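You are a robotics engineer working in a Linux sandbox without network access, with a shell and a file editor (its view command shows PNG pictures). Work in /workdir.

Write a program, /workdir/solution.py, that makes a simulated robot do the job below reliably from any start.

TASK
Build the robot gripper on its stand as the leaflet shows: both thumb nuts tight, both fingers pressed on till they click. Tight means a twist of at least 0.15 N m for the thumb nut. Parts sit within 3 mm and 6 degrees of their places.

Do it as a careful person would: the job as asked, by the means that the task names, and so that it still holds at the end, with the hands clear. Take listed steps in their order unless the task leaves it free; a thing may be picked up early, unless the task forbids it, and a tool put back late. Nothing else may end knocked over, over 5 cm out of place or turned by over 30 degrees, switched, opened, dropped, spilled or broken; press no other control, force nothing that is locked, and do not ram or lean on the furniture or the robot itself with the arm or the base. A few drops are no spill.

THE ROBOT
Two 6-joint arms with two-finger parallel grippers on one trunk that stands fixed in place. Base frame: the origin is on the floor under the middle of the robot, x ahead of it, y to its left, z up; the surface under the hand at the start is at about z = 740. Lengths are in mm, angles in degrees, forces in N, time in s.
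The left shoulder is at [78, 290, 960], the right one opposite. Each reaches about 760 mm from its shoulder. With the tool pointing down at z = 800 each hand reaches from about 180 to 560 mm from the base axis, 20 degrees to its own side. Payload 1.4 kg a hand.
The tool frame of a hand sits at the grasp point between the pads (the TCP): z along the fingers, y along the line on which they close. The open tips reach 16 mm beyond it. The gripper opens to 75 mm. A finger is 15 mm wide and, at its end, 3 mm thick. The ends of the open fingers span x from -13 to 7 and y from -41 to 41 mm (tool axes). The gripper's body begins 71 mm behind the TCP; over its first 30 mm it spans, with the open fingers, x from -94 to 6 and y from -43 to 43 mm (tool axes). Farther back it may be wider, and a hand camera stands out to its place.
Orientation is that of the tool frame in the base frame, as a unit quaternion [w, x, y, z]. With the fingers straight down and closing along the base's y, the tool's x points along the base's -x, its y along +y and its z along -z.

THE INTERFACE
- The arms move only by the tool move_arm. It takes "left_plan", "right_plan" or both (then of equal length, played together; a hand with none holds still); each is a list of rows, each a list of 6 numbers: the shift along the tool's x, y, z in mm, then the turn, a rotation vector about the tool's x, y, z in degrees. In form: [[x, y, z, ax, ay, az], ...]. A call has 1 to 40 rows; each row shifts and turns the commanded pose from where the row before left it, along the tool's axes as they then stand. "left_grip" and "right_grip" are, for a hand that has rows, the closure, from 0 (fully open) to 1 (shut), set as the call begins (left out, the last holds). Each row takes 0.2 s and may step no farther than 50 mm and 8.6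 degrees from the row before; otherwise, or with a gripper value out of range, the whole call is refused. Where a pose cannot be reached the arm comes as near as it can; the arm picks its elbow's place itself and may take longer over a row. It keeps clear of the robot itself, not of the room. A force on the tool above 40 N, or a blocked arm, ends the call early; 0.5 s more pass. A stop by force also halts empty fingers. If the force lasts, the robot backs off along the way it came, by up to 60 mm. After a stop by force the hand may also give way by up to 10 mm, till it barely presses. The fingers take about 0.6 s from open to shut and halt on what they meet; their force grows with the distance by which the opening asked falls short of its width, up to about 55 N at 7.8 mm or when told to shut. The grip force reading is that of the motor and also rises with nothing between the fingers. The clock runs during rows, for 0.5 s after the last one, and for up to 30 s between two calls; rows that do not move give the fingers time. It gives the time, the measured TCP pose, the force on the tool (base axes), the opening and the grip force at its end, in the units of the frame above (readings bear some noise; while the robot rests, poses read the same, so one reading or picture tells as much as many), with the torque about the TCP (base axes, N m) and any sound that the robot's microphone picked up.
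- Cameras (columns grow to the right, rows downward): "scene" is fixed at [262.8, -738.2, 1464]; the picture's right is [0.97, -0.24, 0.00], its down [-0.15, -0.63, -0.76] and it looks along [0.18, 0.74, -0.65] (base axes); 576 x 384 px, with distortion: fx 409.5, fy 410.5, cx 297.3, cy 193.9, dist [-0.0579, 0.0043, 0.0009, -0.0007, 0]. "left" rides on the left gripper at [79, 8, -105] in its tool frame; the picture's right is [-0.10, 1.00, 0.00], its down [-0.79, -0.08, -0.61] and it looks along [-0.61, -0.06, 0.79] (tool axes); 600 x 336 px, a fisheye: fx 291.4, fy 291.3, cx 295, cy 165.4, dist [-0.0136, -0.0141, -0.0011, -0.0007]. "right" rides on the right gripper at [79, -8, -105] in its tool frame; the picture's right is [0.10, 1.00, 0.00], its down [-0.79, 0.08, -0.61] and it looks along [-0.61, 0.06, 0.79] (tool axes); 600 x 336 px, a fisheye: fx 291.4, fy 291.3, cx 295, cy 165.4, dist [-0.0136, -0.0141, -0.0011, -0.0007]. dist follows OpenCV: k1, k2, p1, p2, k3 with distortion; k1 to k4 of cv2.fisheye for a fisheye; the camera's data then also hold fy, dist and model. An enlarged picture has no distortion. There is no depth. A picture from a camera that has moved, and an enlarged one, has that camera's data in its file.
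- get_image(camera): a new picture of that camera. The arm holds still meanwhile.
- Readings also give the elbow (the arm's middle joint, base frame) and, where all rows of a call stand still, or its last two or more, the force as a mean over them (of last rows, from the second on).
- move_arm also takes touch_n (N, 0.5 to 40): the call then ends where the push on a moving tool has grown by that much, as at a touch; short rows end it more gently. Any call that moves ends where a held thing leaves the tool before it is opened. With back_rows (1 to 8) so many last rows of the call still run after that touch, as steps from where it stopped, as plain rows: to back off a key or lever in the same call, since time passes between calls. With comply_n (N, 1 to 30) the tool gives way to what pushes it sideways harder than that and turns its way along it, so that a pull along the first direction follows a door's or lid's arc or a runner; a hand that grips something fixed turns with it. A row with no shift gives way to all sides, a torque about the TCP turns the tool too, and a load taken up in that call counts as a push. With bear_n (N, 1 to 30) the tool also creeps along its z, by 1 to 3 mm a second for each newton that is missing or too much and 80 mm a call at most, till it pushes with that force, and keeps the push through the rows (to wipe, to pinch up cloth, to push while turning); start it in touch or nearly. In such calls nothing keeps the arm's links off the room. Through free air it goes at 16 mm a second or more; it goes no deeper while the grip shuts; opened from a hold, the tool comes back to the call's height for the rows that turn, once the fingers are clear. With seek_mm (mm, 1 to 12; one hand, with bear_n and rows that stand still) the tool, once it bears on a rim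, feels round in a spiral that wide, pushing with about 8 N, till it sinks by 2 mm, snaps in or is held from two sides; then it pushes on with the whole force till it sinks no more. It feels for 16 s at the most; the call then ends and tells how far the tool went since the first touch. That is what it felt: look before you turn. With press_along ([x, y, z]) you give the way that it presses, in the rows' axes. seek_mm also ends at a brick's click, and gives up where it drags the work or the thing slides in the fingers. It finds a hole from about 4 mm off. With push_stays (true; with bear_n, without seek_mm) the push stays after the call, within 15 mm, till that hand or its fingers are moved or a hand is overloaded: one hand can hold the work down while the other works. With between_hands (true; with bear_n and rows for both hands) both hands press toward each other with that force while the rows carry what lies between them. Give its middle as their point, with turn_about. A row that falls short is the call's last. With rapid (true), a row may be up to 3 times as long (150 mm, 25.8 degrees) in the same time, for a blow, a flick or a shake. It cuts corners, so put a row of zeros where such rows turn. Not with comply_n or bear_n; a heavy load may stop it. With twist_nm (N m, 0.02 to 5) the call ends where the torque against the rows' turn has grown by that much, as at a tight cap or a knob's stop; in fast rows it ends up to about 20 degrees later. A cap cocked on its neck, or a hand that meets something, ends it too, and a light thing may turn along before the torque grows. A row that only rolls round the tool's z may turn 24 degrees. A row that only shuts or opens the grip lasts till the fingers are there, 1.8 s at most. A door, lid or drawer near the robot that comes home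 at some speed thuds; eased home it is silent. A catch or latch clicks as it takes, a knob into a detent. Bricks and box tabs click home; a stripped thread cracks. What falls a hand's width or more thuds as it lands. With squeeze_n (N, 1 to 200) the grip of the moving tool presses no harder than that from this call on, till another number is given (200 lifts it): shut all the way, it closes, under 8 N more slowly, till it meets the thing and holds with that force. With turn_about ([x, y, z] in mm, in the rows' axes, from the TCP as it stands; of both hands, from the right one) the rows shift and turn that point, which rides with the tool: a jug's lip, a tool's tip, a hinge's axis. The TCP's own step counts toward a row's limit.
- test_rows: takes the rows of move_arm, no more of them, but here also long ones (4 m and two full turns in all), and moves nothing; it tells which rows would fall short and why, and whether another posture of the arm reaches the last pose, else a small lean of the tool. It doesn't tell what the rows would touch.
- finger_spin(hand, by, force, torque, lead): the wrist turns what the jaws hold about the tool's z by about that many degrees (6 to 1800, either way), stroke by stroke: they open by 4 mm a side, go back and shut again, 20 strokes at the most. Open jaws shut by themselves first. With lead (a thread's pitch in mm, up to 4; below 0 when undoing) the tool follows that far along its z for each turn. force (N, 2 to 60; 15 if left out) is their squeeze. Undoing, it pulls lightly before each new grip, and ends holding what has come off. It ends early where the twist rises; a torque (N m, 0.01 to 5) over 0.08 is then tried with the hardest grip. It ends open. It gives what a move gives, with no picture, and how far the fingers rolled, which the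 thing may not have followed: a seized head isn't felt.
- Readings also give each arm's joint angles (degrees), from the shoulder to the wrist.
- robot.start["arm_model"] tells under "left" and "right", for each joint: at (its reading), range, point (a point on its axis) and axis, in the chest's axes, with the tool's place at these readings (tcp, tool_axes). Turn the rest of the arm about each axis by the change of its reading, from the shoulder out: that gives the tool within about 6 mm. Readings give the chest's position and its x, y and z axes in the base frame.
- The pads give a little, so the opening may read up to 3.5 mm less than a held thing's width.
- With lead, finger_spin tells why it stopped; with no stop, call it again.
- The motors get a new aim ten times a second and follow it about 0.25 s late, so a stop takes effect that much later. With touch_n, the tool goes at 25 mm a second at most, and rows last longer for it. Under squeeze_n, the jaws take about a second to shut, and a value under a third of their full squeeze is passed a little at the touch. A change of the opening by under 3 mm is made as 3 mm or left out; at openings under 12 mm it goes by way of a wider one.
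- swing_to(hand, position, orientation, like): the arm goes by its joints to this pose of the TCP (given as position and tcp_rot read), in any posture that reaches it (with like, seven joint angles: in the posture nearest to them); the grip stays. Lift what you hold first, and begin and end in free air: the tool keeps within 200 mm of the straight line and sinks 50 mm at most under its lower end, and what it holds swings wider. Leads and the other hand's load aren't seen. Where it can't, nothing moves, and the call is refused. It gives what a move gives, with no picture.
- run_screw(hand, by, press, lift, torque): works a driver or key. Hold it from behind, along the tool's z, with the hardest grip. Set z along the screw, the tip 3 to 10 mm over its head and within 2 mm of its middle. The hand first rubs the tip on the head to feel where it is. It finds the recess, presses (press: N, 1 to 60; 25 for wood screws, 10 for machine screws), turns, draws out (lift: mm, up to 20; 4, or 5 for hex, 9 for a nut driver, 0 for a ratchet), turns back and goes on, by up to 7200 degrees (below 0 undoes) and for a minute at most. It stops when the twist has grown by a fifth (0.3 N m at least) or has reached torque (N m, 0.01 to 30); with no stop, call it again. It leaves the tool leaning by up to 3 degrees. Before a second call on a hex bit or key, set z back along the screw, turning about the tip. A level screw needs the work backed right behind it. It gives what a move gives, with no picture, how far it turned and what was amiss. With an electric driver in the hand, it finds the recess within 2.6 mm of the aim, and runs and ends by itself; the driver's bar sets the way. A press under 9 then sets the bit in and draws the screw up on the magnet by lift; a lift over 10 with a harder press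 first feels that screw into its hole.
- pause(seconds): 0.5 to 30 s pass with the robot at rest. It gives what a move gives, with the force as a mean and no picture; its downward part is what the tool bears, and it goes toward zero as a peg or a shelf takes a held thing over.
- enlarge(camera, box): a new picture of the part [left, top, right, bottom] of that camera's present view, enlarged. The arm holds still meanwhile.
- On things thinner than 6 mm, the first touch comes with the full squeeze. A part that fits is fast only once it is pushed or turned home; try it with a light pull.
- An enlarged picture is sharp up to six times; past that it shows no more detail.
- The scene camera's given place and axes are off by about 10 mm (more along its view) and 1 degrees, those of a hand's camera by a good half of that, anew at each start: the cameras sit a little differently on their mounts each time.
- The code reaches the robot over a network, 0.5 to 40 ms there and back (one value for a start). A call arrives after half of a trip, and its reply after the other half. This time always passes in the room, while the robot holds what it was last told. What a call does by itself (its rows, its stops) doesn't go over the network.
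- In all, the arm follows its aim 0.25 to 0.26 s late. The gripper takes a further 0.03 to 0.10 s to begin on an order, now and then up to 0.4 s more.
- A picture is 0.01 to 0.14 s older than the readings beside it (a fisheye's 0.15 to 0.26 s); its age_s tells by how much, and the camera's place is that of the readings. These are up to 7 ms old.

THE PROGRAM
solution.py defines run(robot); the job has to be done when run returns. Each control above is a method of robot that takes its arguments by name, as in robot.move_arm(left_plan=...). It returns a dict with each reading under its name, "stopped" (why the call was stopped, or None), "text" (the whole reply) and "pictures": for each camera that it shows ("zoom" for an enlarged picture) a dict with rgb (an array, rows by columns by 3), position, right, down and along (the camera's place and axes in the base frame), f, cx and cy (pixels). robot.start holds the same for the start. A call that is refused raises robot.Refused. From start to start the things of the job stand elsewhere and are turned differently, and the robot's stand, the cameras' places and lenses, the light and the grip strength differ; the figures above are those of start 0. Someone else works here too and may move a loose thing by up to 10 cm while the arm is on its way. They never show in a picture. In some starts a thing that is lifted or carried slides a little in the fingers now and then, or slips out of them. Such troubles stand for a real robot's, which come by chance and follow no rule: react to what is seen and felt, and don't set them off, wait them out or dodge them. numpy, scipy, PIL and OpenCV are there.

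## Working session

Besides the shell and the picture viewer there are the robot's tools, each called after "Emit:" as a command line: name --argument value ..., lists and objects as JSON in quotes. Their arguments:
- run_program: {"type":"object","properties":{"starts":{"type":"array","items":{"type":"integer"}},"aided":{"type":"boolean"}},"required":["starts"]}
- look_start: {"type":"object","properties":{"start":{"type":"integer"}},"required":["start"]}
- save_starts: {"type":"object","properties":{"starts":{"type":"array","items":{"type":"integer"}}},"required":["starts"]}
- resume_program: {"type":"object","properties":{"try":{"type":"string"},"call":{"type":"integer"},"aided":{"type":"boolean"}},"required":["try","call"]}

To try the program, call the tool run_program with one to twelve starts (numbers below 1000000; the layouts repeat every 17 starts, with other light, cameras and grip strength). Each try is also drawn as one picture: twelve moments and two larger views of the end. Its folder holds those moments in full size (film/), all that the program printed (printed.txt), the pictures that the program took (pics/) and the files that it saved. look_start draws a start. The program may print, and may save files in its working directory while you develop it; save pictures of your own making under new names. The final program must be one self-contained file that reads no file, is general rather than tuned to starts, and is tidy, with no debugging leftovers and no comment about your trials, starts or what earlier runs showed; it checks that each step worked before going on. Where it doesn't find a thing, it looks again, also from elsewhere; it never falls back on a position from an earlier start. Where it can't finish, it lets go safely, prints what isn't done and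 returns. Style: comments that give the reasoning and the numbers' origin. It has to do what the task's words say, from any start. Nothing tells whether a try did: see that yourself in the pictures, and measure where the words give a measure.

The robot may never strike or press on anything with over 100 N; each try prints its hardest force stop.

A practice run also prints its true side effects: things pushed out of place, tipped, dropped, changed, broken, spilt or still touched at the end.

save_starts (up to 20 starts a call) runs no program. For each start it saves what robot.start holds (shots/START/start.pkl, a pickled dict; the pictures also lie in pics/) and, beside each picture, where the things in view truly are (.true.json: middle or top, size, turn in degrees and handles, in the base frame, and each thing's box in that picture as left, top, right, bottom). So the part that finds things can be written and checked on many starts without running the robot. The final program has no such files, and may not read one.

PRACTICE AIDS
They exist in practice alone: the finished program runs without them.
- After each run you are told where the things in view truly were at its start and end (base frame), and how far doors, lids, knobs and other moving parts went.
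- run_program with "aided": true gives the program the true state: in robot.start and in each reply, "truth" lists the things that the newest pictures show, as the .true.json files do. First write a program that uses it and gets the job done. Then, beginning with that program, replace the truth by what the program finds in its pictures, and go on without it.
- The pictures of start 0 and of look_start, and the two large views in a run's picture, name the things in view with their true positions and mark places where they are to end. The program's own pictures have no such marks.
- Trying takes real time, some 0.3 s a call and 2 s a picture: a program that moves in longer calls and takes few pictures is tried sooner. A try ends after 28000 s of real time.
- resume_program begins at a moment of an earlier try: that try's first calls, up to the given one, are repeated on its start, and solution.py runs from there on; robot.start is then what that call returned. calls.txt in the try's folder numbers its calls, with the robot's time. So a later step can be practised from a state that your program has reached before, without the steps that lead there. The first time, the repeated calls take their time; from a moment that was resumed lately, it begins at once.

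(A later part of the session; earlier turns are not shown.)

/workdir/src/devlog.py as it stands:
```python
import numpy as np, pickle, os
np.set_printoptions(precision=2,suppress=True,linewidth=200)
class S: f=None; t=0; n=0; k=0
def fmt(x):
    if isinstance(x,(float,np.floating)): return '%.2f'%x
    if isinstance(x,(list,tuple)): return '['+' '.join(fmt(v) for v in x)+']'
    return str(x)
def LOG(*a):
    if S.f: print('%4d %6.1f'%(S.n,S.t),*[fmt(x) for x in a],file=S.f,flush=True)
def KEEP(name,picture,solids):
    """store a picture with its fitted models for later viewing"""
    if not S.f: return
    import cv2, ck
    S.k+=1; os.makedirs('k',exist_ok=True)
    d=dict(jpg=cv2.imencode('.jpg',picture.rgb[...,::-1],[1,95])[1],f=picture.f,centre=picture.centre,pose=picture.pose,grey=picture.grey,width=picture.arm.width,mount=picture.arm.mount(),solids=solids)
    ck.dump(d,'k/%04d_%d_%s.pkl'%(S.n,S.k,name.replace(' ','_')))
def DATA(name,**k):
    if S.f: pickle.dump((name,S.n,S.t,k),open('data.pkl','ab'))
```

```bash
cd /workdir; cat src/d_shapes.py src/f_space.py
```

```text
from c_chain import *
from functools import lru_cache


# ----------------------------------------------------------------------------------------------
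# The kit. All sizes are in mm and were measured by fitting these shapes to enlarged pictures.
# A part's frame has its origin in the middle of its underside, as it sits in the finished gripper.
# The stand's frame: x to the robot's right, y away from the robot, z up.
# ----------------------------------------------------------------------------------------------

STUDS = (-61.0, 61.0)
FEET = 2.0  # the stand's plate, and with it its frame, lies this high over the table

STAND = Model(
    [block(74.8, 44.8, (0, 5.8), "navy"), Rod(0, 0, 25.5, 5.8, 27, "steel"),
     block(71.9, 27.9, (27, 33.9), "steel"), block(68.4, 24.45, (33.9, 36.1), "steel"),
     block(68.4, 24.45, (36.1, 37.6), "steel", taper=1.6),
     Rod(0, 0, 19, 37.6, 47.6, "steel"), Rod(32, 0, 10.85, 37.6, 45.4, "black"),
     block((-36.17, -27.83), 20.4, (37.6, 48.3), "black"),
     block(11.55, (-69.55, -46.45), (30.2, 44.2), "steel"), block(11.55, (-69.55, -25), (26.45, 30.2), "steel")]
    + [Rod(x, y, 4.7, 5.8, 9.1, "steel") for x in (-64, 64) for y in (-35, 35)]
    + [rod for x in STUDS for rod in (Rod(x, 0, 2.91, 37.6, 102.7, "steel"), Rod(x, 0, 2.91, 102.7, 113.9, "bright"),
                                      Rod(x, 0, 2.91, 113.9, 115.3, "bright", top=1.95))],
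    [Rod(0, 0, 15.5, 37.6, 47.6), Rod(32, 0, 8.5, 37.6, 45.4), block((-33.55, -30.45), 17.6, (37.6, 48.3)),
     block(7.8, (-65.8, -50.2), (30.2, 44.2))])

# The wooden holder of board and mast, with the board's slot at its origin; the cover's wooden rest.
HOLDER = Model([block((-20.4, 70.5), 26.2, (0, 5), "wood"), block(6.8, 24.3, (5, 17.6), "wood"),
                block((37.9, 64.1), 13.1, (5, 17.6), "wood")])
REST = Model([block(55, 25, (0, 4), "wood", drawn=False)]
             + [block(x, 25, (4, 18), "wood", drawn=False) for x in ((-55, -45), (45, 55))])

# The leaflet: an A3 card that leans back by 30 degrees over a foot. Its origin is at its lower edge.
EASEL = Hull([(x, y, z) for x in (-210, 210) for y, z in ((0, 0), (0, 3), (148, 260), (185, 0))])


class Kind:
    """A kind of part.

    period: it looks and fits the same after this turn about its z axis (0: it is round).
    grips: (axis on which the jaws close, width, point between their tips, how poor a hold it is).
    rests: the ways it can lie on the table, as rotations.
    key: the tint by which it stands out in a picture; "grey" ones do so only by their edges.
    """

    def __init__(self, name, count, key, model, period, grips, rests, pattern=None):
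        self.name, self.count, self.key, self.model, self.period, self.grips = name, count, key, model, period, grips
        self.mass = 0.02
        self.members = [(self, model, np.eye(4))]  # what is found when this shape is
        self.pattern = pattern or period or 360.0  # the turn after which its picture repeats
        self.turns = np.array([pose(rot_z(a)) for a in np.arange(0, 360, period or 15.0)])
        self.rests = [pose(R, (0, 0, -(model.skin() @ R.T)[:, 2].min())) for R in rests]


X, Y, Z = np.eye(3)
UP, OVER = np.eye(3), rot_x(180)

MOTOR = Kind("motor", 1, "black", Model(
    [Rod(0, 0, 15, 0, 30.6, "steel"), Rod(0, 0, 15, 30.6, 42.3, "black"), Rod(0, 0, 3, 42.3, 56.8, "steel"),
     Rod(0, 0, 3, 56.8, 58, "steel", top=2)]),
    0, [(Y, 30, (0, 0, 31), 0), (Y, 30, (0, 0, 23), 1)], [UP, rot_y(90)])

CAPACITOR = Kind("capacitor", 1, "blue", Model([Rod(0, 0, 8, 0, 29.6, "blue"), Rod(0, 0, 6.5, 29, 29.7, "bright")]),
                 0, [(Y, 16, (0, 0, 21), 0), (Y, 16, (0, 0, 25), 2)], [UP, rot_y(90), OVER])

BOARD = Kind("driver board", 1, "green", Model([block(1.05, 17, (0, 36), "green"), block(3.95, 9, (15.6, 30.4), "black")]),
             180, [(X, 8, (0, 0, 25), 0), (X, 8, (0, 0, 30), 1), (Y, 34, (0, 0, 27), 1)], [rot_y(90), rot_y(90) @ rot_y(10)])

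SHELL = Kind("shell", 1, "grey", Model([block(72, 28, (0, 46), "cream")], [block(69, 25, (-1, 47))]),
             180, [(Y, 56, (0, 0, 34), 0), (Y, 56, (-20, 0, 36), 2), (Y, 56, (20, 0, 36), 2), (Z, 46, (0, 16, 23), 3),
                   (X, 3, (70.5, 0, 36), 4), (X, 3, (-70.5, 0, 36), 4)],
             [UP, rot_x(90)])

DECK = Kind("deck", 1, "grey", Model(
    [block(72, 28, (0, 6), "slate"), block(72, (24.7, 28), (6, 16.6), "slate"), block(72, (-28, -24.7), (6, 16.6), "slate"),
     block((24, 72), 10.9, (6, 16.6), "slate"), block((-72, -24), 10.9, (6, 16.6), "slate")],
    [Rod(x, 0, 3.55, 0, 16.6) for x in STUDS] + [Rod(0, 0, 4.9, 0, 6)]),
    180, [(Y, 56, (0, 0, 11.5), 0), (Z, 16.6, (0, 22, 8.3), 3), (Z, 16.6, (0, -22, 8.3), 3)],
    [UP, OVER, rot_x(90)])

PINION = Kind("pinion", 1, "brass", Model(
    [Rod(0, 0, 11.1, 0, 9, "brass"), Rod(0, 0, 7, 9, 20, "brass")]
    + [Hull(apply(pose(rot_z(a)), [(r, s * w, z) for r, w in ((10.8, 1.27), (13.75, 0.6)) for s in (-1, 1) for z in (0, 9)]),
            "brass") for a in range(0, 360, 18)], [Rod(0, 0, 3.33, 0, 20)]),
    0, [(Y, 14, (0, 0, 19.5), 0), (Y, 14, (0, 0, 21.5), 2)], [UP, OVER, rot_y(90), rot_y(110)], pattern=18.0)

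RACK = Kind("rack", 2, "grey", Model(
    [block(41, (-6.25, 3.8), (0, 10), "steel"), block((-13.5, 2.5), (-4.5, 3.3), (10, 22), "steel"),
     block((-11.4, 0.4), (-4.5, 3.3), (22, 32.8), "steel"), block((-11.4, 0.4), (-4.5, 3.3), (32.8, 34), "steel", taper=1.2)]
    + [Hull([(x + s * w, y, z) for y, w in ((3.5, 1.5), (6.4, 0.5)) for s in (-1, 1) for z in (0, 10)], "steel")
       for x in -35 + 3.92 * np.arange(20)]),
    360, [(Y, 8, (-5.5, -0.6, 21), 0), (X, 16, (-5.5, -0.6, 20.5), 0.5), (Y, 8, (-5.5, -0.6, 28), 1), (Z, 10, (12, -1, 5), 3)],
    [UP, rot_x(90), rot_x(-95)])

COVER = Kind("cover", 1, "grey", Model(
    [block(72, 28, (0, 5.8), "steel")],
    [Rod(x, 0, 3.6, 0, 5.8) for x in STUDS] + [Rod(0, 0, 8.4, 0, 5.8), block((1, 51), (13.2, 23.6), (0, 5.8)),
                                               block((-51, -1), (-23.6, -13.2), (0, 5.8))]),
    180, [(Y, 56, (0, 0, 4), 0), (Z, 5.8, (-14, 20, 2.9), 3), (Z, 5.8, (14, -20, 2.9), 3)],
    [UP, OVER])

NUT = Kind("thumb nut", 2, "brass", Model([Rod(0, 0, 7, 0, 7, "brass"), Rod(0, 0, 10.9, 7, 18, "brass")], [Rod(0, 0, 3.28, 0, 18)]),
           0, [(Y, 22, (0, 0, 12), 0)], [UP, OVER, rot_y(90), rot_y(60)])

FINGER = Kind("finger", 2, "orange", Model(
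    [block(8.93, 17.85, (0, 17.3), "orange"), block(4.46, (0.47, 16.45), (17.3, 64.5), "orange"),
     block(4.46, (0.47, 16.45), (64.5, 66), "orange", taper=1.45)],
    [block(6.3, (-14.5, -5.8), (0, 13))]),
    360, [(Y, 16, (0, 8.5, 34), 0), (Y, 16, (0, 8.5, 50), 1), (Y, 36, (0, 0, 11), 1), (X, 9, (0, 8.5, 50), 1),
          (X, 9, (0, 8.5, 32), 1), (X, 18, (0, 0, 11), 0), (Z, 66, (0, 8.5, 33), 3), (Y, 16, (0, 8.5, 60), 3)],
    [rot_y(95.3), rot_y(-95.3), UP, rot_x(-91.7), rot_x(111)])

PAD = Kind("finger pad", 2, "black", Model(
    [block(7.7, 11.35, (0, 22.8), "black"), block(6.9, 10.5, (22.8, 23.4), "black", drawn=False),
     block(7.55, 11.2, (23.4, 25.6), "black")], [block(5.1, 8.6, (0, 22.8))]),
    180, [(X, 16, (0, 0, 16), 0), (Y, 23, (0, 0, 16), 0), (X, 16, (0, 0, 13), 1), (Y, 23, (0, 0, 13), 1)],
    [UP, OVER, rot_y(90), rot_x(90)])

MAST = Kind("mast", 1, "grey", Model([block(7, 7, (0, 58.5), "steel"), block(7, 7, (58.5, 60), "steel", taper=1.5)]),
            90, [(Y, 14, (0, 0, 48), 0), (Y, 14, (0, 0, 54), 1), (Y, 14, (0, 0, 36), 1)], [UP, rot_y(90)])

CAMERA = Kind("camera", 1, "black", Model(
    [block(21, 11.9, (0, 8.9), "black"), block(20.75, 11.5, (8.9, 23.6), "black")]
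    + [Rod(x, 0, 6.05, 23.6, 25.6, "bright") for x in (-12, 12)],
    [block(7.6, 7.6, (0, 8.9))] + [Rod(x, 0, 4.35, 25.4, 25.6) for x in (-12, 12)]),
    180, [(Y, 24, (0, 0, 14), 0), (X, 42, (0, 0, 14), 0), (Y, 24, (0, 0, 11.5), 1), (X, 42, (0, 0, 11.5), 1)],
    [UP, OVER, rot_x(90), rot_y(90)])

# Masses in kg, from the arm's sag under the heavier parts; the others weigh too little to matter.
MOTOR.mass, SHELL.mass, DECK.mass, COVER.mass = 0.12, 0.06, 0.18, 0.11

KINDS = [MOTOR, CAPACITOR, BOARD, SHELL, DECK, PINION, RACK, COVER, NUT, FINGER, PAD, MAST, CAMERA]

# Board, mast and cover are laid out on wooden fixtures, and are looked for together with these.
HELD_UP = [(BOARD, BOARD.model, shift(0, 0, 5.7)), (MAST, MAST.model, shift(51, 0, 5.7))]
FULL_HOLDER = Kind("holder", 0, "wood", Model(HOLDER.pieces + [
    Hull(apply(T, piece.corners), piece.tint) for _, model, T in HELD_UP for piece in model.pieces]), 360, [], [UP])
FULL_HOLDER.members = HELD_UP + [(None, HOLDER, np.eye(4))]
FULL_REST = Kind("rest", 0, "grey", COVER.model, 180, [], [])
FULL_REST.rests, FULL_REST.members = [shift(0, 0, 18)], [(COVER, COVER.model, np.eye(4)), (None, REST, shift(0, 0, -18))]

HOLDER_SET, REST_SET = {HOLDER, BOARD.model, MAST.model}, {REST, COVER.model}

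# How the kit is laid out: the fingers lie on a side and all else stands upright.
LAID_OUT = [(kind, kind.rests[:2 if kind is FINGER else 1]) for kind in KINDS + [FULL_HOLDER, FULL_REST]
            if kind not in (BOARD, MAST, COVER)]
ANY_WAY = ([(kind, kind.rests) for kind in KINDS + [FULL_HOLDER, FULL_REST]]
           + [(BOARD, [shift(0, 0, 5.7)]), (MAST, [shift(0, 0, 5.7)])])


# ----------------------------------------------------------------------------------------------
# The robot's hand, in the tool frame, measured in the same way from the other hand's camera.
# ----------------------------------------------------------------------------------------------

OPEN = 75.0
PINCH = np.array([0.5, 0.0, 9.0])  # the middle of the jaws' last 14 mm, where they hold a small part

# Sections through a jaw: z, the x of its slanted back edge, its inner face at front and back, its
# outer face. The last three count from the tips' inner faces.
JAW_SECTIONS = [(16, -5.45, 0, -0.3, 2.8), (-10.7, -30, 1.88, 0.94, 7.5), (-47, -60.9, 4.43, 2.69, 22.8),
                (-53, -94, 4.8, 2.5, 23), (-60, -94, 4.8, 2.5, 23)]


def jaw_pieces(width, sides=(-1, 1)):
    rings = [[(6.5, front, z), (back, rear, z), (6.5, outer, z), (back, outer, z)]
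             for z, back, front, rear, outer in JAW_SECTIONS]
    return [Hull([(x, s * (width / 2 + y), z) for x, y, z in a + b], "jaw", drawn=k < 2)
            for s in sides for k, (a, b) in enumerate(zip(rings, rings[1:]))]


ONE_JAW = Model(jaw_pieces(0, sides=(1,)))
PALM = Model([block((-88, 2), 45, (-76, -54), drawn=False), block((-90, -15), 29, (-200, -76), drawn=False)])
CAMERA_BOOM = Model([block((70, 104), 25, (-131, -96)), block((-15, 70), 12, (-118, -102))])


@lru_cache(maxsize=64)
def hand_model(width):
    """The hand as a picture shows it, at an opening in mm."""
    return Model(jaw_pieces(width) + PALM.pieces)
from e_arm import *
from itertools import islice, product


# ----------------------------------------------------------------------------------------------
# The room round the arms: what stands where, how much air a pose leaves, and ways through it.
# ----------------------------------------------------------------------------------------------

FAR = 40.0  # gaps are not told apart beyond this
CELL = 10.0  # surface points are first tried in bunches of this size
BUNCH = 0.87 * CELL  # how far a point may lie from its bunch's middle
LIFTS = [(4, 0), (8, 0), (14, 0), (10, 10), (22, 0), (16, 16), (30, 10), (20, 30)]  # degrees: up, and back
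SIDESTEPS = np.array([length * rot_z(a) @ rot_y(slant) @ Z for length in (35, 90) for slant in (0, 25, 55, 85)
                      for a in range(0, 360, 45 if slant else 360)])


class Thing:
    """Something that stands on the table or in the gripper being built. kind is None for a fixture."""

    def __init__(self, kind, where, model=None, likely=1.0):
        self.kind, self.pose, self.model = kind, where, model or kind.model
        self.likely = likely  # how well the pictures bear it out, from 0 to 1
        self.built = False

    def middle(self):
        return apply(self.pose, self.model.middle)

    def __repr__(self): return '%s@%s/%.2f' % (self.kind.name if self.kind else 'fix', self.middle().round().astype(int).tolist(), self.likely)  # dev


class Bulk:
    """Convex pieces packed into one array, for a quick lower bound of the distance to them."""

    def __init__(self, pieces):
        planes = [(p if isinstance(p, Hull) else Hull(p.corners)).planes for p in pieces]
        most = max(len(p) for p in planes)
        self.planes = np.array([np.resize(p, (most, 4)) for p in planes], np.float32)

    def depth(self, points):
        return (self.planes[..., :3] @ points.T.astype(np.float32) + self.planes[..., 3:]).max(1).min(0)


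JAW_BULK, BODY_BULK = Bulk(ONE_JAW.pieces), Bulk(PALM.pieces + CAMERA_BOOM.pieces)


@lru_cache(maxsize=None)
def bulk_of(model):
    return Bulk(model.pieces)


@lru_cache(maxsize=None)
def bunches(model):
    """The middles of the cells that a model's skin passes through, and each skin point's cell."""
    cells, index = np.unique(np.floor(model.skin() / CELL), axis=0, return_inverse=True)
    return (cells + 0.5) * CELL, index.ravel()


def hand_depth(points, width):
    folded = np.c_[points[:, 0], np.abs(points[:, 1]) - width / 2, points[:, 2]]
    return np.minimum(JAW_BULK.depth(folded), BODY_BULK.depth(points))


def hand_corners(width):
    jaw = ONE_JAW.corners + [0, width / 2, 0]
    return np.vstack([jaw, jaw * [1, -1, 1], PALM.corners, CAMERA_BOOM.corners])


def least_depth(depth, model, T):
    """The least of depth(points) over the skin of a model that stands at T."""
    middles, index = bunches(model)
    rough = depth(apply(T, middles))
    near = rough < min(rough.min() + 2 * BUNCH, FAR + BUNCH)
    return float(depth(apply(T, model.skin()[near[index]])).min()) if near.any() else FAR


HAND_BALLS = np.array([(-44, 0, -115, 45), (-44, 0, -65, 80), (-15, 35, -20, 35), (-15, -35, -20, 35),
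                       (0, 0, 0, 45), (35, 0, -110, 25), (86, 0, -113, 28)], float)
BALL_RADII = np.r_[55, 55, 50, 50, 50, 50, 42, 42, 42, HAND_BALLS[:, 3]]


def arm_balls(arm, q):
    """The middles of balls that cover an arm: nine for its links, then those of the hand."""
    (shoulder, elbow, hinge, wrist), turns = arm.chain.links(q)
    middles = [(shoulder + elbow) / 2] + [elbow + s * (hinge - elbow) for s in (0, 0.25, 0.5, 0.75, 1)]
    middles += [wrist + s * turns[1][..., 0] for s in (0, 55, -55)]
    middles += [wrist + turns[3] @ (arm.chain.hand + ball[:3]) for ball in HAND_BALLS]
    return np.stack(middles, -2)


class Room:
    def __init__(self, robot):
        self.robot = robot
        self.arms = [Arm(robot, side) for side in ("left", "right")]
        self.table = 740.0
        self.things = []
        self.walls = [block((-200, 125), 420, (0, 1000))]  # the robot's trunk and shoulder beam
        self.random = np.random.default_rng(1)

    def other(self, arm):
        return self.arms[arm is self.arms[0]]

    def holder(self, thing):
        return next((arm for arm in self.arms if arm.held and arm.held[0] is thing), None)

    def standing(self, skip=()):
        held = [arm.held[0] for arm in self.arms if arm.held]
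        return [t for t in self.things if t not in skip and t not in held]

    def hand_gap(self, T, width, skip=(), floor=True):
        """Air between a hand and the table, the walls and the things."""
        corners = apply(T, hand_corners(width))
        gap = min([FAR] + [wall.depth(corners).min() for wall in self.walls])
        if floor:
            gap = min(gap, corners[:, 2].min() - self.table)
        back = inv(T)
        things = self.standing(skip)
        if things:
            reach = hand_depth(apply(back, [t.middle() for t in things]), width)
            for thing, distance in zip(things, reach):
                if distance - thing.model.radius < gap:
                    gap = min(gap, least_depth(lambda p: hand_depth(p, width), thing.model, back @ thing.pose))
        return gap

    def part_gap(self, model, T, skip=(), floor=True):
        """Air between a part at T and everything else."""
        corners = apply(T, model.corners)
        gap = min([FAR] + [wall.depth(corners).min() for wall in self.walls])
        if floor:
            gap = min(gap, corners[:, 2].min() - self.table)
        for thing in self.standing(skip):
            if norm(thing.middle() - apply(T, model.middle)) - thing.model.radius - model.radius < gap:
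                gap = min(gap, least_depth(bulk_of(model).depth, thing.model, inv(T) @ thing.pose))
        return gap

    def hidden(self, eye, marks, skip=()):
        """Which of some points lie behind a thing, seen from an eye."""
        lost, middle = np.zeros(len(marks), bool), marks.mean(0)
        for thing in self.standing(skip):
            if norm(thing.middle() - (eye + middle) / 2) < thing.model.radius + norm(eye - middle) / 2:
                lost |= thing.model.hit(apply(inv(thing.pose), eye), (marks - eye) @ thing.pose[:3, :3])[0] < 0.99
        return lost

    def link_gap(self, arm, q):
        """Air round the forearm and the wrist."""
        balls, radii = arm_balls(arm, q)[3:9], BALL_RADII[3:9]
        gap = min([FAR, (balls[:, 2] - radii).min() - self.table] + [(w.depth(balls) - radii).min() for w in self.walls[1:]])
        for thing in self.standing():
            if (norm(balls - thing.middle()) - radii).min() - thing.model.radius < gap:
                gap = min(gap, (bulk_of(thing.model).depth(apply(inv(thing.pose), balls)) - radii).min())
        return gap

    def arms_gap(self, arm, q, other_q=None):
        """Air between the two arms and their loads, for one or many joint angles q of the first."""
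        covers = []
        for one, angles in ((arm, q), (self.other(arm), self.other(arm).joints() if other_q is None else other_q)):
            balls, radii = arm_balls(one, angles), BALL_RADII
            if one.held:
                thing, grip = one.held
                load = (one.chain.tool(angles) @ np.r_[apply(grip, thing.model.middle), 1])[..., None, :3]
                balls, radii = np.concatenate([balls, load], -2), np.r_[radii, thing.model.radius]
            covers.append((balls, radii))
        (a, ra), (b, rb) = covers
        return (norm(a[..., None, :] - b) - ra[:, None] - rb).min((-2, -1))

    def gap(self, arm, q, alone=False):
        """Air round an arm, as it is now opened and laden, at joint angles q."""
        T = arm.chain.tool(q)
        gap = min(self.hand_gap(T, arm.width if arm.held else max(arm.width, arm.opening)), self.link_gap(arm, q))
        if arm.held:
            gap = min(gap, self.part_gap(arm.held[0].model, T @ arm.held[1]))
        return gap if alone else min(gap, self.arms_gap(arm, q) - 10)

    def route(self, arm, goal, tight=False):
        """Corners of a free way in joint space, or None. It keeps air all round; near an end that has
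        less, the air only has to grow with the distance from that end. tight: make do with less air."""
        start, (air, growth) = arm.joints(), (10.0, 0.07) if tight else (22.0, 0.2)
        ends = [(arm.chain.tool(q)[:3, 3], self.gap(arm, q)) for q in (start, goal)]
        least_margin = min(3.0, arm.margin(start), arm.margin(goal)) - 0.5

        def free(a, b):
            path = np.linspace(a, b, int(np.abs((b - a) * [10, 10, 8, 5, 4, 2.5]).sum() / 16) + 2)
            if arm.margin(path).min() < least_margin:
                return False
            for q in path[np.argsort(np.arange(len(path)) % 4, kind="stable")]:
                place = arm.chain.tool(q)[:3, 3]
                if self.gap(arm, q) < min([air] + [gap - 1.0 + growth * norm(place - end) for end, gap in ends]):
                    return False
            return True

        def raised(q, by, back):
            """Lifted from the shoulder, which is always in reach, and drawn in by the elbow."""
            q = q + [0, -by - back, 1.3 * back, -0.3 * back, 0, 0]
            return np.clip(q, arm.chain.limits[:, 0] + 6, arm.chain.limits[:, 1] - 6)

        def ways_out(q, sidestep):
            """(cost, corners) of free ways up from an end, if need be after a straight step into more air."""
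            firsts = [[q]]
            if sidestep:
                steps = arm.chain.joints(poses(np.eye(3), SIDESTEPS) @ arm.chain.tool(q))
                steps = sorted(steps[arm.margin(steps) > least_margin], key=lambda p: -self.gap(arm, p))
                firsts += [[q, p] for p in islice((p for p in steps if free(q, p)), 2)]
            ways = [(6 * len(first), first) for first in firsts]
            ways += [(cost + by + back / 2, way + [raised(way[-1], by, back)]) for cost, way in ways for by, back in LIFTS]
            return [(cost, way) for cost, way in ways if len(way) == 1 or free(*way[-2:])]

        if free(start, goal):
            return [goal]
        for sidestep in (False, True):
            pairs = product(ways_out(start, sidestep), ways_out(goal, sidestep))
            for (_, out), (_, into) in sorted(pairs, key=lambda pair: pair[0][0] + pair[1][0])[1:200]:
                if free(out[-1], into[-1]):
                    return out[1:] + into[::-1]
        return None

    def travel(self, arm, goal, opening=None, rest=1):
        """Bring an arm to joint angles by a free way; the other arm makes room where it has to."""
        if not arm.margin(goal) > 0:
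            raise Halt("out of the %s arm's reach" % arm.side)
        if arm.lost_aim and self.gap(arm, arm.joints()) > 20:
            arm.find_aim()
        corners = self.route(arm, goal) if self.arms_gap(arm, goal) > 25 else None
        if corners is None and not self.other(arm).held and self.park(self.other(arm)):
            corners = self.route(arm, goal)
        corners = corners or self.route(arm, goal, tight=True)
        if corners is None:
            raise Halt("no free way for the %s arm" % arm.side)
        if not arm.follow(arm.paced(corners), opening, rest):
            raise Halt("the %s arm met something on its way" % arm.side)

    def park(self, arm):
        """Draw an arm back to its own side, high over the table."""
        goal = np.array([-12.0, 0.0, 85.0, 75.0, 90.0, 0.0])
        corners = self.route(arm, goal) or self.route(arm, goal, tight=True)
        return corners is not None and arm.follow(arm.paced(corners), rest=0)
```

```bash
cd /workdir; cat src/g_look.py; cat dev/ed.py dev/wrap.py dev/lg.sh dev/rs.sh
```

```text
from f_space import *
from scipy.optimize import least_squares


# ----------------------------------------------------------------------------------------------
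# Looking: where to put a camera, finding the stand, and learning the arms' errors from it.
# ----------------------------------------------------------------------------------------------

def lock_on(picture, model, guesses, reach, hiders, spread):
    """A model's pose in the camera from rough guesses: slide each over the picture, fit the best ones."""
    slid = sorted(((*best_shift(picture, [(model, T)], reach, hiders), T) for T in guesses), key=lambda s: -s[1])
    found = []
    for change, _, T in slid[:3]:
        result = fit([(picture, model, hiders)], lambda v: [change @ T @ delta(v)], spread)
        found.append((change @ T @ delta(result.values), result))
    return max(found, key=lambda f: f[1].share)


def on_plane(picture, pixels, height):
    """Where the lines of sight through pixels meet a level plane (base frame)."""
    rays = picture.rays(pixels) @ picture.pose[:3, :3].T
    return picture.pose[:3, 3] + rays * ((height - picture.pose[2, 3]) / np.minimum(rays[..., 2:], -1e-3))


class Sight(Room):
    def __init__(self, robot):
        super().__init__(robot)
        self.stand = None
        self.sightings = []  # (arm, joints, slack, stand's pose in the camera, weight matrix)
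        self.jaw_sightings = []  # (arm, tool's pose in the camera, weight matrix)

    def viewpoints(self, arm, target, distance, elevation, aside=(-8, 8), above=(6, 16), count=3000):
        """Reachable joint angles that point the camera at a target, with each one's camera place.

        The target is put above the picture's middle by some degrees, where the jaws don't hide it."""
        draw = lambda span: self.random.uniform(*span, count)
        to = target - arm.chain.foot
        # At no pitch and roll the camera looks level, and upside down as it does on a hand that hangs.
        level = np.array([[0.0, 0, 1], [1, 0, 0], [0, 1, 0]])
        gaze = spin(2, np.degrees(np.arctan2(to[1], to[0])) + draw((-100, 100))) @ spin(1, draw(elevation))
        axes = gaze @ spin(0, draw((-35, 35))) @ level @ spin(0, -draw(above)) @ spin(1, draw(aside))
        places = target - gaze[:, :, 0] * draw(distance)[:, None]
        q = arm.chain.joints(poses(axes, places) @ inv(arm.mount()))
        good = arm.margin(q) > 5
        return q[good], places[good]

    def go_first(self, arm, candidates, costs, accept=None, tries=250):
        """Go to the cheapest joint angles that are free, acceptable and have a way to them."""
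        ways = 0
        for k in np.argsort(costs)[:tries]:
            q = candidates[k]
            if self.gap(arm, q, alone=True) < 25 or (self.other(arm).held and self.arms_gap(arm, q) < 40):
                continue
            if accept is None or accept(q):
                try:
                    self.travel(arm, q, rest=2)
                    return True
                except Halt:
                    ways += 1
                    if ways == 4 or arm.lost_aim:
                        break
        return False

    def effort(self, arm, q):
        """Roughly the seconds of travel to joint angles, and more if the other arm has to move away."""
        crowded = norm(arm.chain.tool(q)[..., :3, 3] - self.other(arm).tool()[:3, 3]) < 260
        return np.abs((q - arm.joints()) * [10, 10, 8, 5, 5, 5]).max(-1) / 200 + 2.0 * crowded

    def look_at(self, arm, target, radius, distance, elevation):
        """A picture of a place from the nearest free viewpoint, or None."""
        q, _ = self.viewpoints(arm, target, distance, elevation)
        return arm.picture(target, radius) if self.go_first(arm, q, self.effort(arm, q)) else None

    # The stand -------------------------------------------------------------------------------

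    def find_stand(self):
        """The stand is the one big blue thing. Until it is found, the hands stay 230 mm over the table,
        clear of its 115 mm studs, and short of the leaflet."""
        for x, y, pitch in ((290, 130, 0), (330, 250, 12), (260, 60, 15), (380, 330, 0)):
            for arm in self.arms:
                side = -arm.chain.sign
                tool = pose(rot_z(-25 * side) @ rot_y(180 - pitch), (x, y * side, self.table + 250))
                self.travel(arm, arm.chain.joints(tool), OPEN, rest=2)
                picture = arm.picture(apply(arm.camera(), [0, 0, 100.0]), 1e3)
                if self.spot_stand(picture):
                    return
        raise Halt("the stand is nowhere to be seen")

    def spot_stand(self, picture):
        blue = picture.tints["navy"].astype(np.uint8)
        _, _, boxes, middles = cv2.connectedComponentsWithStats(cv2.dilate(blue, np.ones((9, 9), np.uint8)))
        for k in 1 + np.argsort(-boxes[1:, 4])[:2]:
            place = on_plane(picture, middles[k], self.table)
            guesses = [inv(picture.pose) @ pose(rot_z(a), place) for a in range(0, 360, 6)]
            T, result = lock_on(picture, STAND, guesses, 0.15 * picture.f, [picture.hand], [30] * 3 + [5] * 3)
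            if result.share > 0.45 and result.counts[0] > 80:
                seen = picture.pose @ T
                self.stand = Thing(None, pose(rot_z(heading(seen)), (*seen[:2, 3], self.table + FEET)), STAND)
                self.things.append(self.stand)
                self.note_stand(picture, T, result)
                return True
        return False

    def note_stand(self, picture, T, result):
        # The arm's pose repeats to about 0.6 mm and 0.1 degrees, however sharp the picture is.
        doubt = result.covariance + np.diag(np.repeat([0.6, 0.1], 3) ** 2)
        self.sightings.append((picture.arm, picture.read, picture.slack, T, np.linalg.inv(np.linalg.cholesky(doubt))))
        self.adjust()

    def see_jaws(self, arm):
        """The jaws in the hand's own camera tie that camera to the tool."""
        picture = arm.picture(arm.tool()[:3, 3], 70)
        model, T = picture.hand
        slid = best_shift(picture, [picture.hand], 0.12 * picture.f)[0] @ T
        T = pose(T[:3, :3], slid[:3, 3])
        result = fit([(picture, model, ())], lambda v: [T @ delta(v)], [4] * 3 + [0.8] * 3, reaches=(14, 10, 6, 3))
        if result.share > 0.35:
            doubt = result.covariance + np.diag(np.repeat([0.3, 0.4], 3) ** 2)
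            self.jaw_sightings.append((arm, T @ delta(result.values), np.linalg.inv(np.linalg.cholesky(doubt))))

    def adjust(self):
        """Find the errors of both arms, and the stand's place, that explain all sightings best."""
        guess = self.stand.pose
        count = len(USUAL_ERRORS)

        def unpack(v):
            errors = {arm: USUAL_ERRORS + ERROR_SPREAD * v[k * count:][:count] for k, arm in enumerate(self.arms)}
            x, y, z, a = v[-4:]
            return errors, pose(rot_z(heading(guess) + 5 * a), (guess[0, 3] + 50 * x, guess[1, 3] + 50 * y, 740 + FEET + 0.7 * z))

        def misses(v):
            errors, stand = unpack(v)
            out = [v]
            for arm in self.arms:
                mount = arm.mount(errors[arm])
                own = [s for s in self.sightings if s[0] is arm]
                if own:
                    q, slack = np.array([s[1] for s in own]), np.array([s[2] for s in own])
                    cameras = arm.true_chain(errors[arm]).tool(q + arm.bias(q, slack, errors[arm])) @ mount
                    out += [s[4] @ delta_of(inv(camera @ s[3]) @ stand) for s, camera in zip(own, cameras)]
                out += [weight @ delta_of(inv(mount @ T)) for a, T, weight in self.jaw_sightings if a is arm]
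            return np.concatenate(out)

        start = np.r_[np.concatenate([(arm.errors - USUAL_ERRORS) / ERROR_SPREAD for arm in self.arms]), np.zeros(4)]
        errors, self.stand.pose = unpack(least_squares(misses, start, loss="soft_l1", f_scale=2.5, max_nfev=15).x)
        self.table = self.stand.pose[2, 3] - FEET
        for arm in self.arms:
            arm.errors = errors[arm]
            arm.forget_fix()

    def calibrate(self, views=5):
        """The readings put a hand several degrees from where it is, so each arm looks at the stand from
        postures as unlike as possible. The first views are from far off, while the errors are unknown."""
        for arm in self.arms:
            self.see_jaws(arm)
        for arm in self.arms:
            visited = []
            for attempt in range(2 * views):
                known = sum(s[0] is arm for s in self.sightings)
                if known >= views:
                    break
                target = apply(self.stand.pose, [0, -10, 45.0])
                q, _ = self.viewpoints(arm, target, (330, 420) if known < 2 else (230, 400),
                                       (40, 75) if known < 2 else (22, 85), aside=(-20, 20), above=(4, 18))
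                tips = arm.chain.tool(q)[:, :3, 3]
                high = (tips[:, 2] > self.table + (190 if known < 2 else 125)) & (tips[:, 0] < target[0] + 30)
                q = q[high]
                novelty = np.min([norm((q - v) * [2, 1, 1, 1, 1, 0.6]) for v in visited or [arm.joints()]], 0)
                if not self.go_first(arm, q, -novelty if visited else novelty):
                    continue
                visited.append(arm.joints())
                picture = arm.picture(target, 130 if known < 2 else 100)
                T = inv(picture.pose) @ self.stand.pose
                guesses = [T @ pose(rot_z(a)) for a in ((0, -3, 3, -6, 6) if known < 3 else (0,))]
                T, result = lock_on(picture, STAND, guesses, (0.2 if known < 3 else 0.06) * picture.f,
                                    [picture.hand], [15] * 3 + [3] * 3)
                if result.share > 0.45 and result.counts[0] > 100:
                    self.note_stand(picture, T, result)
            if sum(s[0] is arm for s in self.sightings) < 3:
                raise Halt("the %s camera can't make out the stand" % arm.side)
            self.see_jaws(arm)
            self.adjust()
def sub(fn,a,b,n=1):
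    fn='/workdir/src/'+fn+'.py'; s=open(fn).read(); assert s.count(a)>=1,(fn,a); assert n!=1 or s.count(a)==1,(fn,a,s.count(a)); open(fn,'w').write(s.replace(a,b))
def between(fn,a,b,new):
    """replace from the start of a up to (not including) b"""
    fn='/workdir/src/'+fn+'.py'; s=open(fn).read(); assert s.count(a)==1,(fn,a,s.count(a)); i=s.index(a); j=s.index(b,i+1) if b else len(s); open(fn,'w').write(s[:i]+new+s[j:])
import sys,time,json,traceback; sys.path[:0]=['/workdir/src','/workdir/dev']
from devlog import *
import ck
class Counted:
    """counts the calls and keeps the robot's time for the log"""
    def __init__(s,r,n=0): s.r=r; s.start=r.start; s.Refused=r.Refused; S.n=n; S.f=open('log.txt','w'); s.truth=r.start.get('truth')
    def __getattr__(s,name):
        f=getattr(s.r,name)
        def g(**k):
            S.n+=1
            out=f(**k); S.t=out.get('t',S.t)
            if out.get('truth'): s.truth=out['truth']
            if out.get('stopped'): LOG('STOP',name,out['stopped'])
            extra=[l for l in out.get('text','').split('\n') if not l.startswith(('t:','left_','right_','chest ','stopped:','left joints allow','right joints allow'))]
            if extra and name!='enlarge': LOG('TEXT',extra)
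            return out
        return g
def checkpoint(c,name):
    ck.dump((S.n,c),'ck_%s.pkl'%name,c.robot); LOG('checkpoint',name,'cpu',time.process_time())
# lg.sh run [from] [to] [grep -v pattern]
f=$(ls -d /workdir/runs/$1*/ | head -1)log.txt
awk -v a=${2:-0} -v b=${3:-99999} '($1+0>=a && $1+0<=b) || $1+0==0' $f | grep -v -E "${4:-ZZZZ}" | sed -E 's/ +/ /g; s/\[ /[/g; s/-?0\. ( |\])/0\1/g; s/\. /  /g; s/ +/ /g; s/ \]/]/g; s/^ //' | cut -c1-230
# usage: rs.sh run ckname until  -> sets cfg, prints the call number
cd /workdir; echo "{\"resume\":\"/workdir/runs/$1/ck_$2.pkl\",\"until\":$3}" > dev/cfg.json; grep "checkpoint $2 " runs/$1/log.txt
```

```bash
cd /workdir; cat src/h_find.py
```

```text
from g_look import *


# ----------------------------------------------------------------------------------------------
# Finding the parts: blobs that nothing known accounts for are tried against the kit's shapes.
# ----------------------------------------------------------------------------------------------

EASEL_MODEL = Model([EASEL])
# Right shapes score about 0.45 to 0.9 and wrong ones up to 0.55: a middling score needs a second view.
LIKELY, SURE = 0.36, 0.62


def disc(radius):
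    return cv2.getStructuringElement(cv2.MORPH_ELLIPSE, (2 * int(radius) + 1,) * 2)


def silhouette(picture, solids, grow=0):
    """The pixels that (model, pose in the camera) pairs cover, grown by so many pixels."""
    mask = np.zeros(picture.rgb.shape[:2], np.uint8)
    for model, T in solids:
        for piece in model.pieces:
            seen = apply(T, piece.corners)
            if seen[:, 2].max() > 20:
                seen[:, 2] = np.maximum(seen[:, 2], 20)
                cv2.fillConvexPoly(mask, cv2.convexHull(picture.pixels(seen).round().astype(np.int32)), 1)
    return cv2.dilate(mask, disc(grow)) > 0


def settle(picture, model, W, hiders, spread, reaches=(9, 5, 3)):
    """Fit a model that stands near W (base frame); spread is about its middle, in base axes."""
    middle, back = apply(W, model.middle), inv(picture.pose)
    moved = lambda v: about(middle, v) @ W
    result = fit([(picture, model, hiders)], lambda v: [back @ moved(v)], spread, reaches=reaches)
    return moved(result.values), result


def likeness(picture, model, T, hiders):
    """The share of a model's visible pixels that have the tint they should, and the share that is visible."""
    corners = picture.pixels(apply(T, model.corners))
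    pixels = np.stack(np.meshgrid(*np.linspace(corners.min(0), corners.max(0), 26).T), -1).reshape(-1, 2)
    back = inv(T)
    depth, piece = model.hit(back[:3, 3], picture.rays(pixels) @ back[:3, :3].T)
    pixels, depth, piece = pixels[piece >= 0], depth[piece >= 0], piece[piece >= 0]
    seen = picture.holds(pixels)
    for other, where in hiders:
        back = inv(where)
        seen &= other.hit(back[:3, 3], picture.rays(pixels) @ back[:3, :3].T)[0] > depth
    if not seen.any():
        return 0.0, 0.0
    right = [max(picture.tints[model.pieces[k].tint][v, u], 0.7 * picture.tints["glare"][v, u])
             for (u, v), k in zip(pixels[seen].astype(int), piece[seen])]
    return float(np.mean(right)), float(seen.mean())


class Finder(Sight):
    def __init__(self, robot):
        super().__init__(robot)
        self.easel = None

    def missing(self):
        return [kind for kind in KINDS if sum(t.kind is kind for t in self.things) < kind.count]

    def loose(self, kind):
        return [t for t in self.standing() if t.kind is kind and not t.built]

    def hiders(self, picture, skip=()):
        """All that is known to stand in a picture, the hands' loads included."""
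        back = inv(picture.pose)
        solids = [picture.hand] + [(t.model, back @ t.pose) for t in self.standing(skip)]
        solids += [(a.held[0].model, back @ a.tool() @ a.held[1]) for a in self.arms if a.held and a.held[0] not in skip]
        solids += [(hand_model(round(a.width, 1)), back @ a.tool()) for a in self.arms if a is not picture.arm]
        cone = np.arctan(norm(picture.size / 2 + np.abs(picture.centre - picture.size / 2)) / picture.f)
        middles = [(apply(T, model.middle), model.radius) for model, T in solids]
        return [solid for solid, (m, r) in zip(solids, middles)
                if norm(m) < r or np.arccos(m[2] / norm(m)) - np.arcsin(r / norm(m)) < cone]

    # The leaflet -----------------------------------------------------------------------------

    def set_easel(self, T, spare=0.0):
        """Keep clear of the easel, of spare mm to both its sides, and of the room's wall behind it."""
        wide = EASEL.corners + np.sign(EASEL.corners) * [spare, 0, 0]
        self.walls[1:] = [Hull(apply(T, wide)), Hull(apply(T, block(900, (200, 300), (0, 600)).corners))]

    def find_easel(self, pictures):
        """The card has a white margin; beside it and before it lies the darker table."""
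        across, up = np.linspace(-205, 205, 30), np.linspace(8, 110, 8)
        inside = np.vstack([np.c_[across, np.full(30, 2.0), np.full(30, 6.5)]]
                           + [np.c_[np.full(8, x), up / 2, 3 + up * 0.866] for x in (-206, 206)])
        outside = np.vstack([inside[:30] * [1, 0, 0] - [0, 5, 0], inside[30:] * [216 / 206, 1, 1]])
        grid = np.stack(np.meshgrid(np.arange(-120, 121, 5), np.arange(110, 260, 4), np.arange(-9, 9.1, 1.2)), -1).reshape(-1, 3)
        places = self.stand.pose @ poses(spin(2, grid[:, 2]), grid * [1, 1, 0])
        score = np.zeros(len(grid))
        for picture in pictures:
            T = inv(picture.pose) @ places
            white = np.where(silhouette(picture, self.hiders(picture), 4), 0, picture.tints["white"] - 0.5)
            for points, sign in ((inside, 1), (outside, -1)):
                seen = np.swapaxes(T[:, :3, :3] @ points.T + T[:, :3, 3:], 1, 2)
                score += sign * sample(white.astype(np.float32), picture.pixels(seen)).sum(1)
        if score.max() < 12:
            return False
        self.easel = places[score.argmax()]
        self.set_easel(self.easel, 5)
        return True

    # Loose things ----------------------------------------------------------------------------

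    def table_in(self, picture):
        """The pixels that show the table top: the hull of its grey, less the easel."""
        cells = np.stack(np.meshgrid(*(np.arange(0, n, 4) for n in picture.size)), -1)
        u, v, _ = np.moveaxis(apply(inv(self.stand.pose), on_plane(picture, cells, self.table)), -1, 0)
        grey = picture.tints["table"][::4, ::4] & (np.abs(u) < 700) & (v > -330) & (v < 420)
        grey = cv2.erode(grey.astype(np.uint8), disc(2))
        mask = np.zeros(picture.rgb.shape[:2], np.uint8)
        if grey.any():
            hand = silhouette(picture, [picture.hand])[::4, ::4] & (cv2.dilate(grey, disc(40)) > 0)
            cv2.fillConvexPoly(mask, cv2.convexHull(cells[(grey > 0) | hand].astype(np.int32)), 1)
        if self.easel is not None:
            mask[silhouette(picture, [(EASEL_MODEL, inv(picture.pose) @ self.easel)], 8)] = 0
        return cv2.erode(mask, disc(4)) > 0

    def blobs(self, picture, key, area):
        """Patches of a key tint, or of edges, that no known thing covers: (mask, middle) each, big ones first."""
        scale = picture.f / norm(on_plane(picture, picture.centre, self.table) - picture.pose[:3, 3])  # pixels a mm
        if key == "grey":
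            dx, dy = picture.slopes
            mask = cv2.blur((dx * dx + dy * dy).sum(-1), (3, 3)) > 4.5 ** 2
        else:
            mask = cv2.morphologyEx(picture.tints[key].astype(np.uint8), cv2.MORPH_OPEN, disc(2)) > 0
        mask &= area & ~silhouette(picture, self.hiders(picture), 3.5 * scale)
        mask = cv2.morphologyEx(mask.astype(np.uint8), cv2.MORPH_CLOSE, disc(4 * scale))
        count, labels, boxes, _ = cv2.connectedComponentsWithStats(mask)
        return [(labels == k, boxes[k, :2] + boxes[k, 2:4] / 2, boxes[k, 2:4]) for k in 1 + np.argsort(-boxes[1:, 4])
                if boxes[k, 4] > 90 * scale ** 2 and boxes[k, 2:4].min() > 7 * scale]

    def lay(self, picture, model, W, pixel):
        """A pose over the table's origin, moved along the table until the model's middle lies at a pixel."""
        middle = apply(W, model.middle)
        return shift(*(on_plane(picture, pixel, self.table + middle[2]) - middle)) @ W

    def match(self, picture, blob, kind, rests, hiders):
        """The best (score, likelihood, pose) of a kind for a blob, over its rests and headings."""
        mask, middle, size = blob
        model, back = kind.model, inv(picture.pose)
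        radius = picture.f * model.radius / norm(on_plane(picture, middle, self.table) - picture.pose[:3, 3])
        if size.max() < (1.0 if kind.key == "grey" else 0.6) * radius:
            return 0.0, 0.0, None
        reach = min(0.35 * radius + 0.5 * abs(norm(size) - 2 * radius) + 6, 90)
        coarse = 3 if radius < 70 else 5
        slid = []
        for rest in rests:
            period = 360.0 if abs(rest[2, 2]) < 0.99 else kind.pattern if kind.period or kind.pattern < 360 else 1.0
            for angle in np.linspace(0, period, int(np.radians(period) * radius / (2.6 * coarse)) + 1, endpoint=False):
                W = pose(rot_z(angle)) @ rest
                T = back @ self.lay(picture, model, W, middle)
                change, score = best_shift(picture, [(model, T)], reach, coarse=coarse)
                slid.append((score, rest, self.lay(picture, model, W, picture.pixels(apply(change @ T, model.middle)))))
        best = 0.0, 0.0, None
        for _, rest, W in sorted(slid, key=lambda s: -s[0])[:4]:
            W, result = settle(picture, model, W, hiders, [4, 4, 1.2, 0.6, 0.6, 6])
            tinted, visible = likeness(picture, model, back @ W, hiders)
            covered = (mask & silhouette(picture, [(model, back @ W)], 3 + 0.04 * radius)).sum() / mask.sum()
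            likely = result.share * tinted * min(1.0, visible / 0.75) * min(1.0, covered / 0.8)
            if likely * (1 + covered) > best[0]:
                level = pose(rot_z(heading(W @ inv(rest)))) @ rest
                best = likely * (1 + covered), likely, self.lay(picture, model, level, picture.pixels(apply(back @ W, model.middle)))
        return best

    def recheck(self, picture, thing):
        """How well a picture bears out a thing within 6 mm of its known place, and its pose by that
        picture; None if the picture doesn't show that place well."""
        hiders, T = self.hiders(picture, [thing]), inv(picture.pose) @ thing.pose
        if not picture.holds(picture.pixels(apply(T, thing.model.corners)), 10).all():
            return None
        if likeness(picture, thing.model, T, hiders)[1] < 0.8:
            return None
        middle = apply(T, thing.model.middle)
        change, _ = best_shift(picture, [(thing.model, T)], 6 * picture.f / middle[2], hiders)
        slid = on_plane(picture, picture.pixels(apply(change, middle)), thing.middle()[2]) - thing.middle()
        W, result = settle(picture, thing.model, shift(*slid) @ thing.pose, hiders, [3, 3, 0.8, 0.4, 0.4, 4])
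        return result.share * likeness(picture, thing.model, inv(picture.pose) @ W, hiders)[0], W

    def review(self, picture, wanted, skip=()):
        """Bring the known things up to date with a picture. What was in doubt, or is not where it
        was, has to be found anew. Gives the places of the blobs that are left unexplained. wanted: kinds
        with the ways they may lie, or None for whatever is missing, any way up."""
        doubted = []
        for thing in self.standing(skip):
            if not thing.built and thing.model is not REST and thing is not self.stand:
                seen = self.recheck(picture, thing)
                if seen and (thing.likely < SURE and thing.model not in HOLDER_SET or seen[0] < 0.22):
                    doubted.append(thing)
                    doubted += [t for t in self.things if t.model is REST and norm(t.middle() - thing.middle()) < 25]
                elif seen and seen[0] > LIKELY and thing.likely < SURE:
                    thing.likely = 1 - (1 - thing.likely) * (1 - seen[0])
        self.things = [t for t in self.things if t not in doubted]
        LOG('review', doubted)  # dev
        if not wanted:
            known = [t.model for t in self.things]
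            wanted = [(kind, rests) for kind, rests in ANY_WAY
                      if all(known.count(model) < (member.count if member else 1) for member, model, _ in kind.members)]
        area, left = self.table_in(picture), []
        rim = ~cv2.erode((area & ~silhouette(picture, [picture.hand])).astype(np.uint8), disc(8), borderValue=0).astype(bool)
        for key in ("orange", "brass", "blue", "wood", "black", "green", "grey"):
            for blob in self.blobs(picture, key, area)[:8]:
                hiders = self.hiders(picture)
                if silhouette(picture, hiders)[blob[0]].mean() > 0.5:
                    continue
                found = [self.match(picture, blob, kind, rests, hiders) + (kind,) for kind, rests in wanted if kind.key == key]
                _, likely, W, kind = max(found, key=lambda f: f[0], default=(0, 0, None, None))
                LOG('  blob', key, on_plane(picture, blob[1], 750)[:2].round(), [(f[3].name, round(f[1], 2)) for f in found if f[1] > 0.2])  # dev
                if likely > LIKELY and abs(W[1, 3]) < 660 and min(w.depth(W[None, :3, 3])[0] for w in self.walls) > 0:
                    # A blob that runs out of view may be a corner of something bigger.
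                    self.enter(kind, W, likely * (0.85 if rim[blob[0]].any() else 1), doubted)
                elif not rim[blob[0]].any():
                    left.append(on_plane(picture, blob[1], self.table + 10))
        return left

    def enter(self, kind, W, likely, doubted):
        """Note a find, unless it overlaps something more likely. One too many of a kind puts the others in doubt."""
        for member, model, offset in kind.members:
            new = Thing(member, W @ offset, model, likely)
            for old in doubted:
                if old.model is model and norm(old.middle() - new.middle()) < 12:
                    new.likely = 1 - (1 - likely) * (1 - old.likely)
            clashes = [t for t in self.standing() if norm(t.middle() - new.middle()) < t.model.radius + model.radius
                       and (t.model is model or not any({t.model, model} <= s for s in (HOLDER_SET, REST_SET)))
                       and least_depth(bulk_of(t.model).depth, model, inv(t.pose) @ new.pose) < -2]
            if all(t.likely < new.likely for t in clashes):
                self.things = [t for t in self.things if t not in clashes]
                alike = [t for t in self.standing() if t.model is model and not t.built]
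                if sum(t.model is model for t in self.things) >= (member.count if member else 1):
                    for thing in alike if new.likely >= SURE else ():
                        thing.likely = min(thing.likely, 0.5)
                    new.likely = min(new.likely, 0.6)
                self.things.append(new)

    def scan(self, place, wanted, radius=150, turn_taken=0):
        """Look at a place on the table with the arm that has the easier way there, or on odd turns
        with the other one; gives what review() does."""
        arms = sorted((a for a in self.arms if not a.held), key=lambda a: norm(place - a.chain.foot))
        if turn_taken % 2 and norm(place - arms[-1].chain.foot) < 650:
            arms.reverse()
        distance = (330, 420) if radius > 100 else (220, 340)
        for arm in arms:
            picture = self.look_at(arm, place, radius, distance, (35, 60) if turn_taken else (45, 80))
            if picture:
                return self.review(picture, wanted)
        return []

    def survey(self, places, wanted, needed=KINDS):
        """Look over places until nothing that is needed is missing, and again at all that is in doubt."""
        places, odd, looks = list(places), [], []
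        looked = lambda place: sum(norm(place - p) < 35 for p in looks)
        for _ in range(90):
            lacking = any(kind in needed for kind in self.missing())
            doubts = [t.middle() for t in self.standing() if t.likely < SURE and t.kind and looked(t.middle()) < 3]
            odd = [p for p in odd if looked(p) < 2 and all(norm(t.middle() - p) > 0.8 * t.model.radius for t in self.things)]
            if lacking and places:
                odd += self.scan(places.pop(0), wanted)
            elif doubts or (lacking and odd):
                place = min(doubts or odd, key=lambda p: min(norm(p - a.tool()[:3, 3]) for a in self.arms))
                odd += self.scan(place, wanted, 100, looked(place))
                looks.append(place)
            else:
                break
        for kind in KINDS:
            alike = sorted((t for t in self.things if t.kind is kind), key=lambda t: -t.likely - t.built)
            self.things = [t for t in self.things if t not in alike[kind.count:]]
        for thing in self.things:
            thing.likely = max(thing.likely, SURE)
        return not any(kind in needed for kind in self.missing())

    def tiles(self, offset=0.0):
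        """Places about 190 mm apart that cover the table but for the leaflet, in the order of a sweep by each arm."""
        sweep = [(280, 100), (280, 310), (280, 520), (460, 520), (640, 500), (640, 300), (460, 310), (460, 100), (640, 95)]
        places = [np.array([x + offset, side * (y - offset), self.table]) for side in (1, -1) for x, y in sweep]
        return [p for p in places if self.walls[1].depth(p + [0, 0, 5]) > -20]

    def find_all(self):
        """Find the stand, the arms' errors, the leaflet's easel and the whole kit."""
        self.find_stand()
        self.set_easel(self.stand.pose @ shift(15, 135, 0), 90)  # wherever it may stand
        self.calibrate()
        for attempt in range(3):
            corners = [apply(self.stand.pose, [u, 190, 20]) for u in (-210, 210)]
            pictures = [self.look_at(arm, p, 170, (340, 450), (30, 55)) for arm, p in zip(self.arms, corners)]
            if self.find_easel([p for p in pictures if p]):
                break
        return self.survey(self.tiles(), LAID_OUT) or self.survey(self.tiles(70), None)
```

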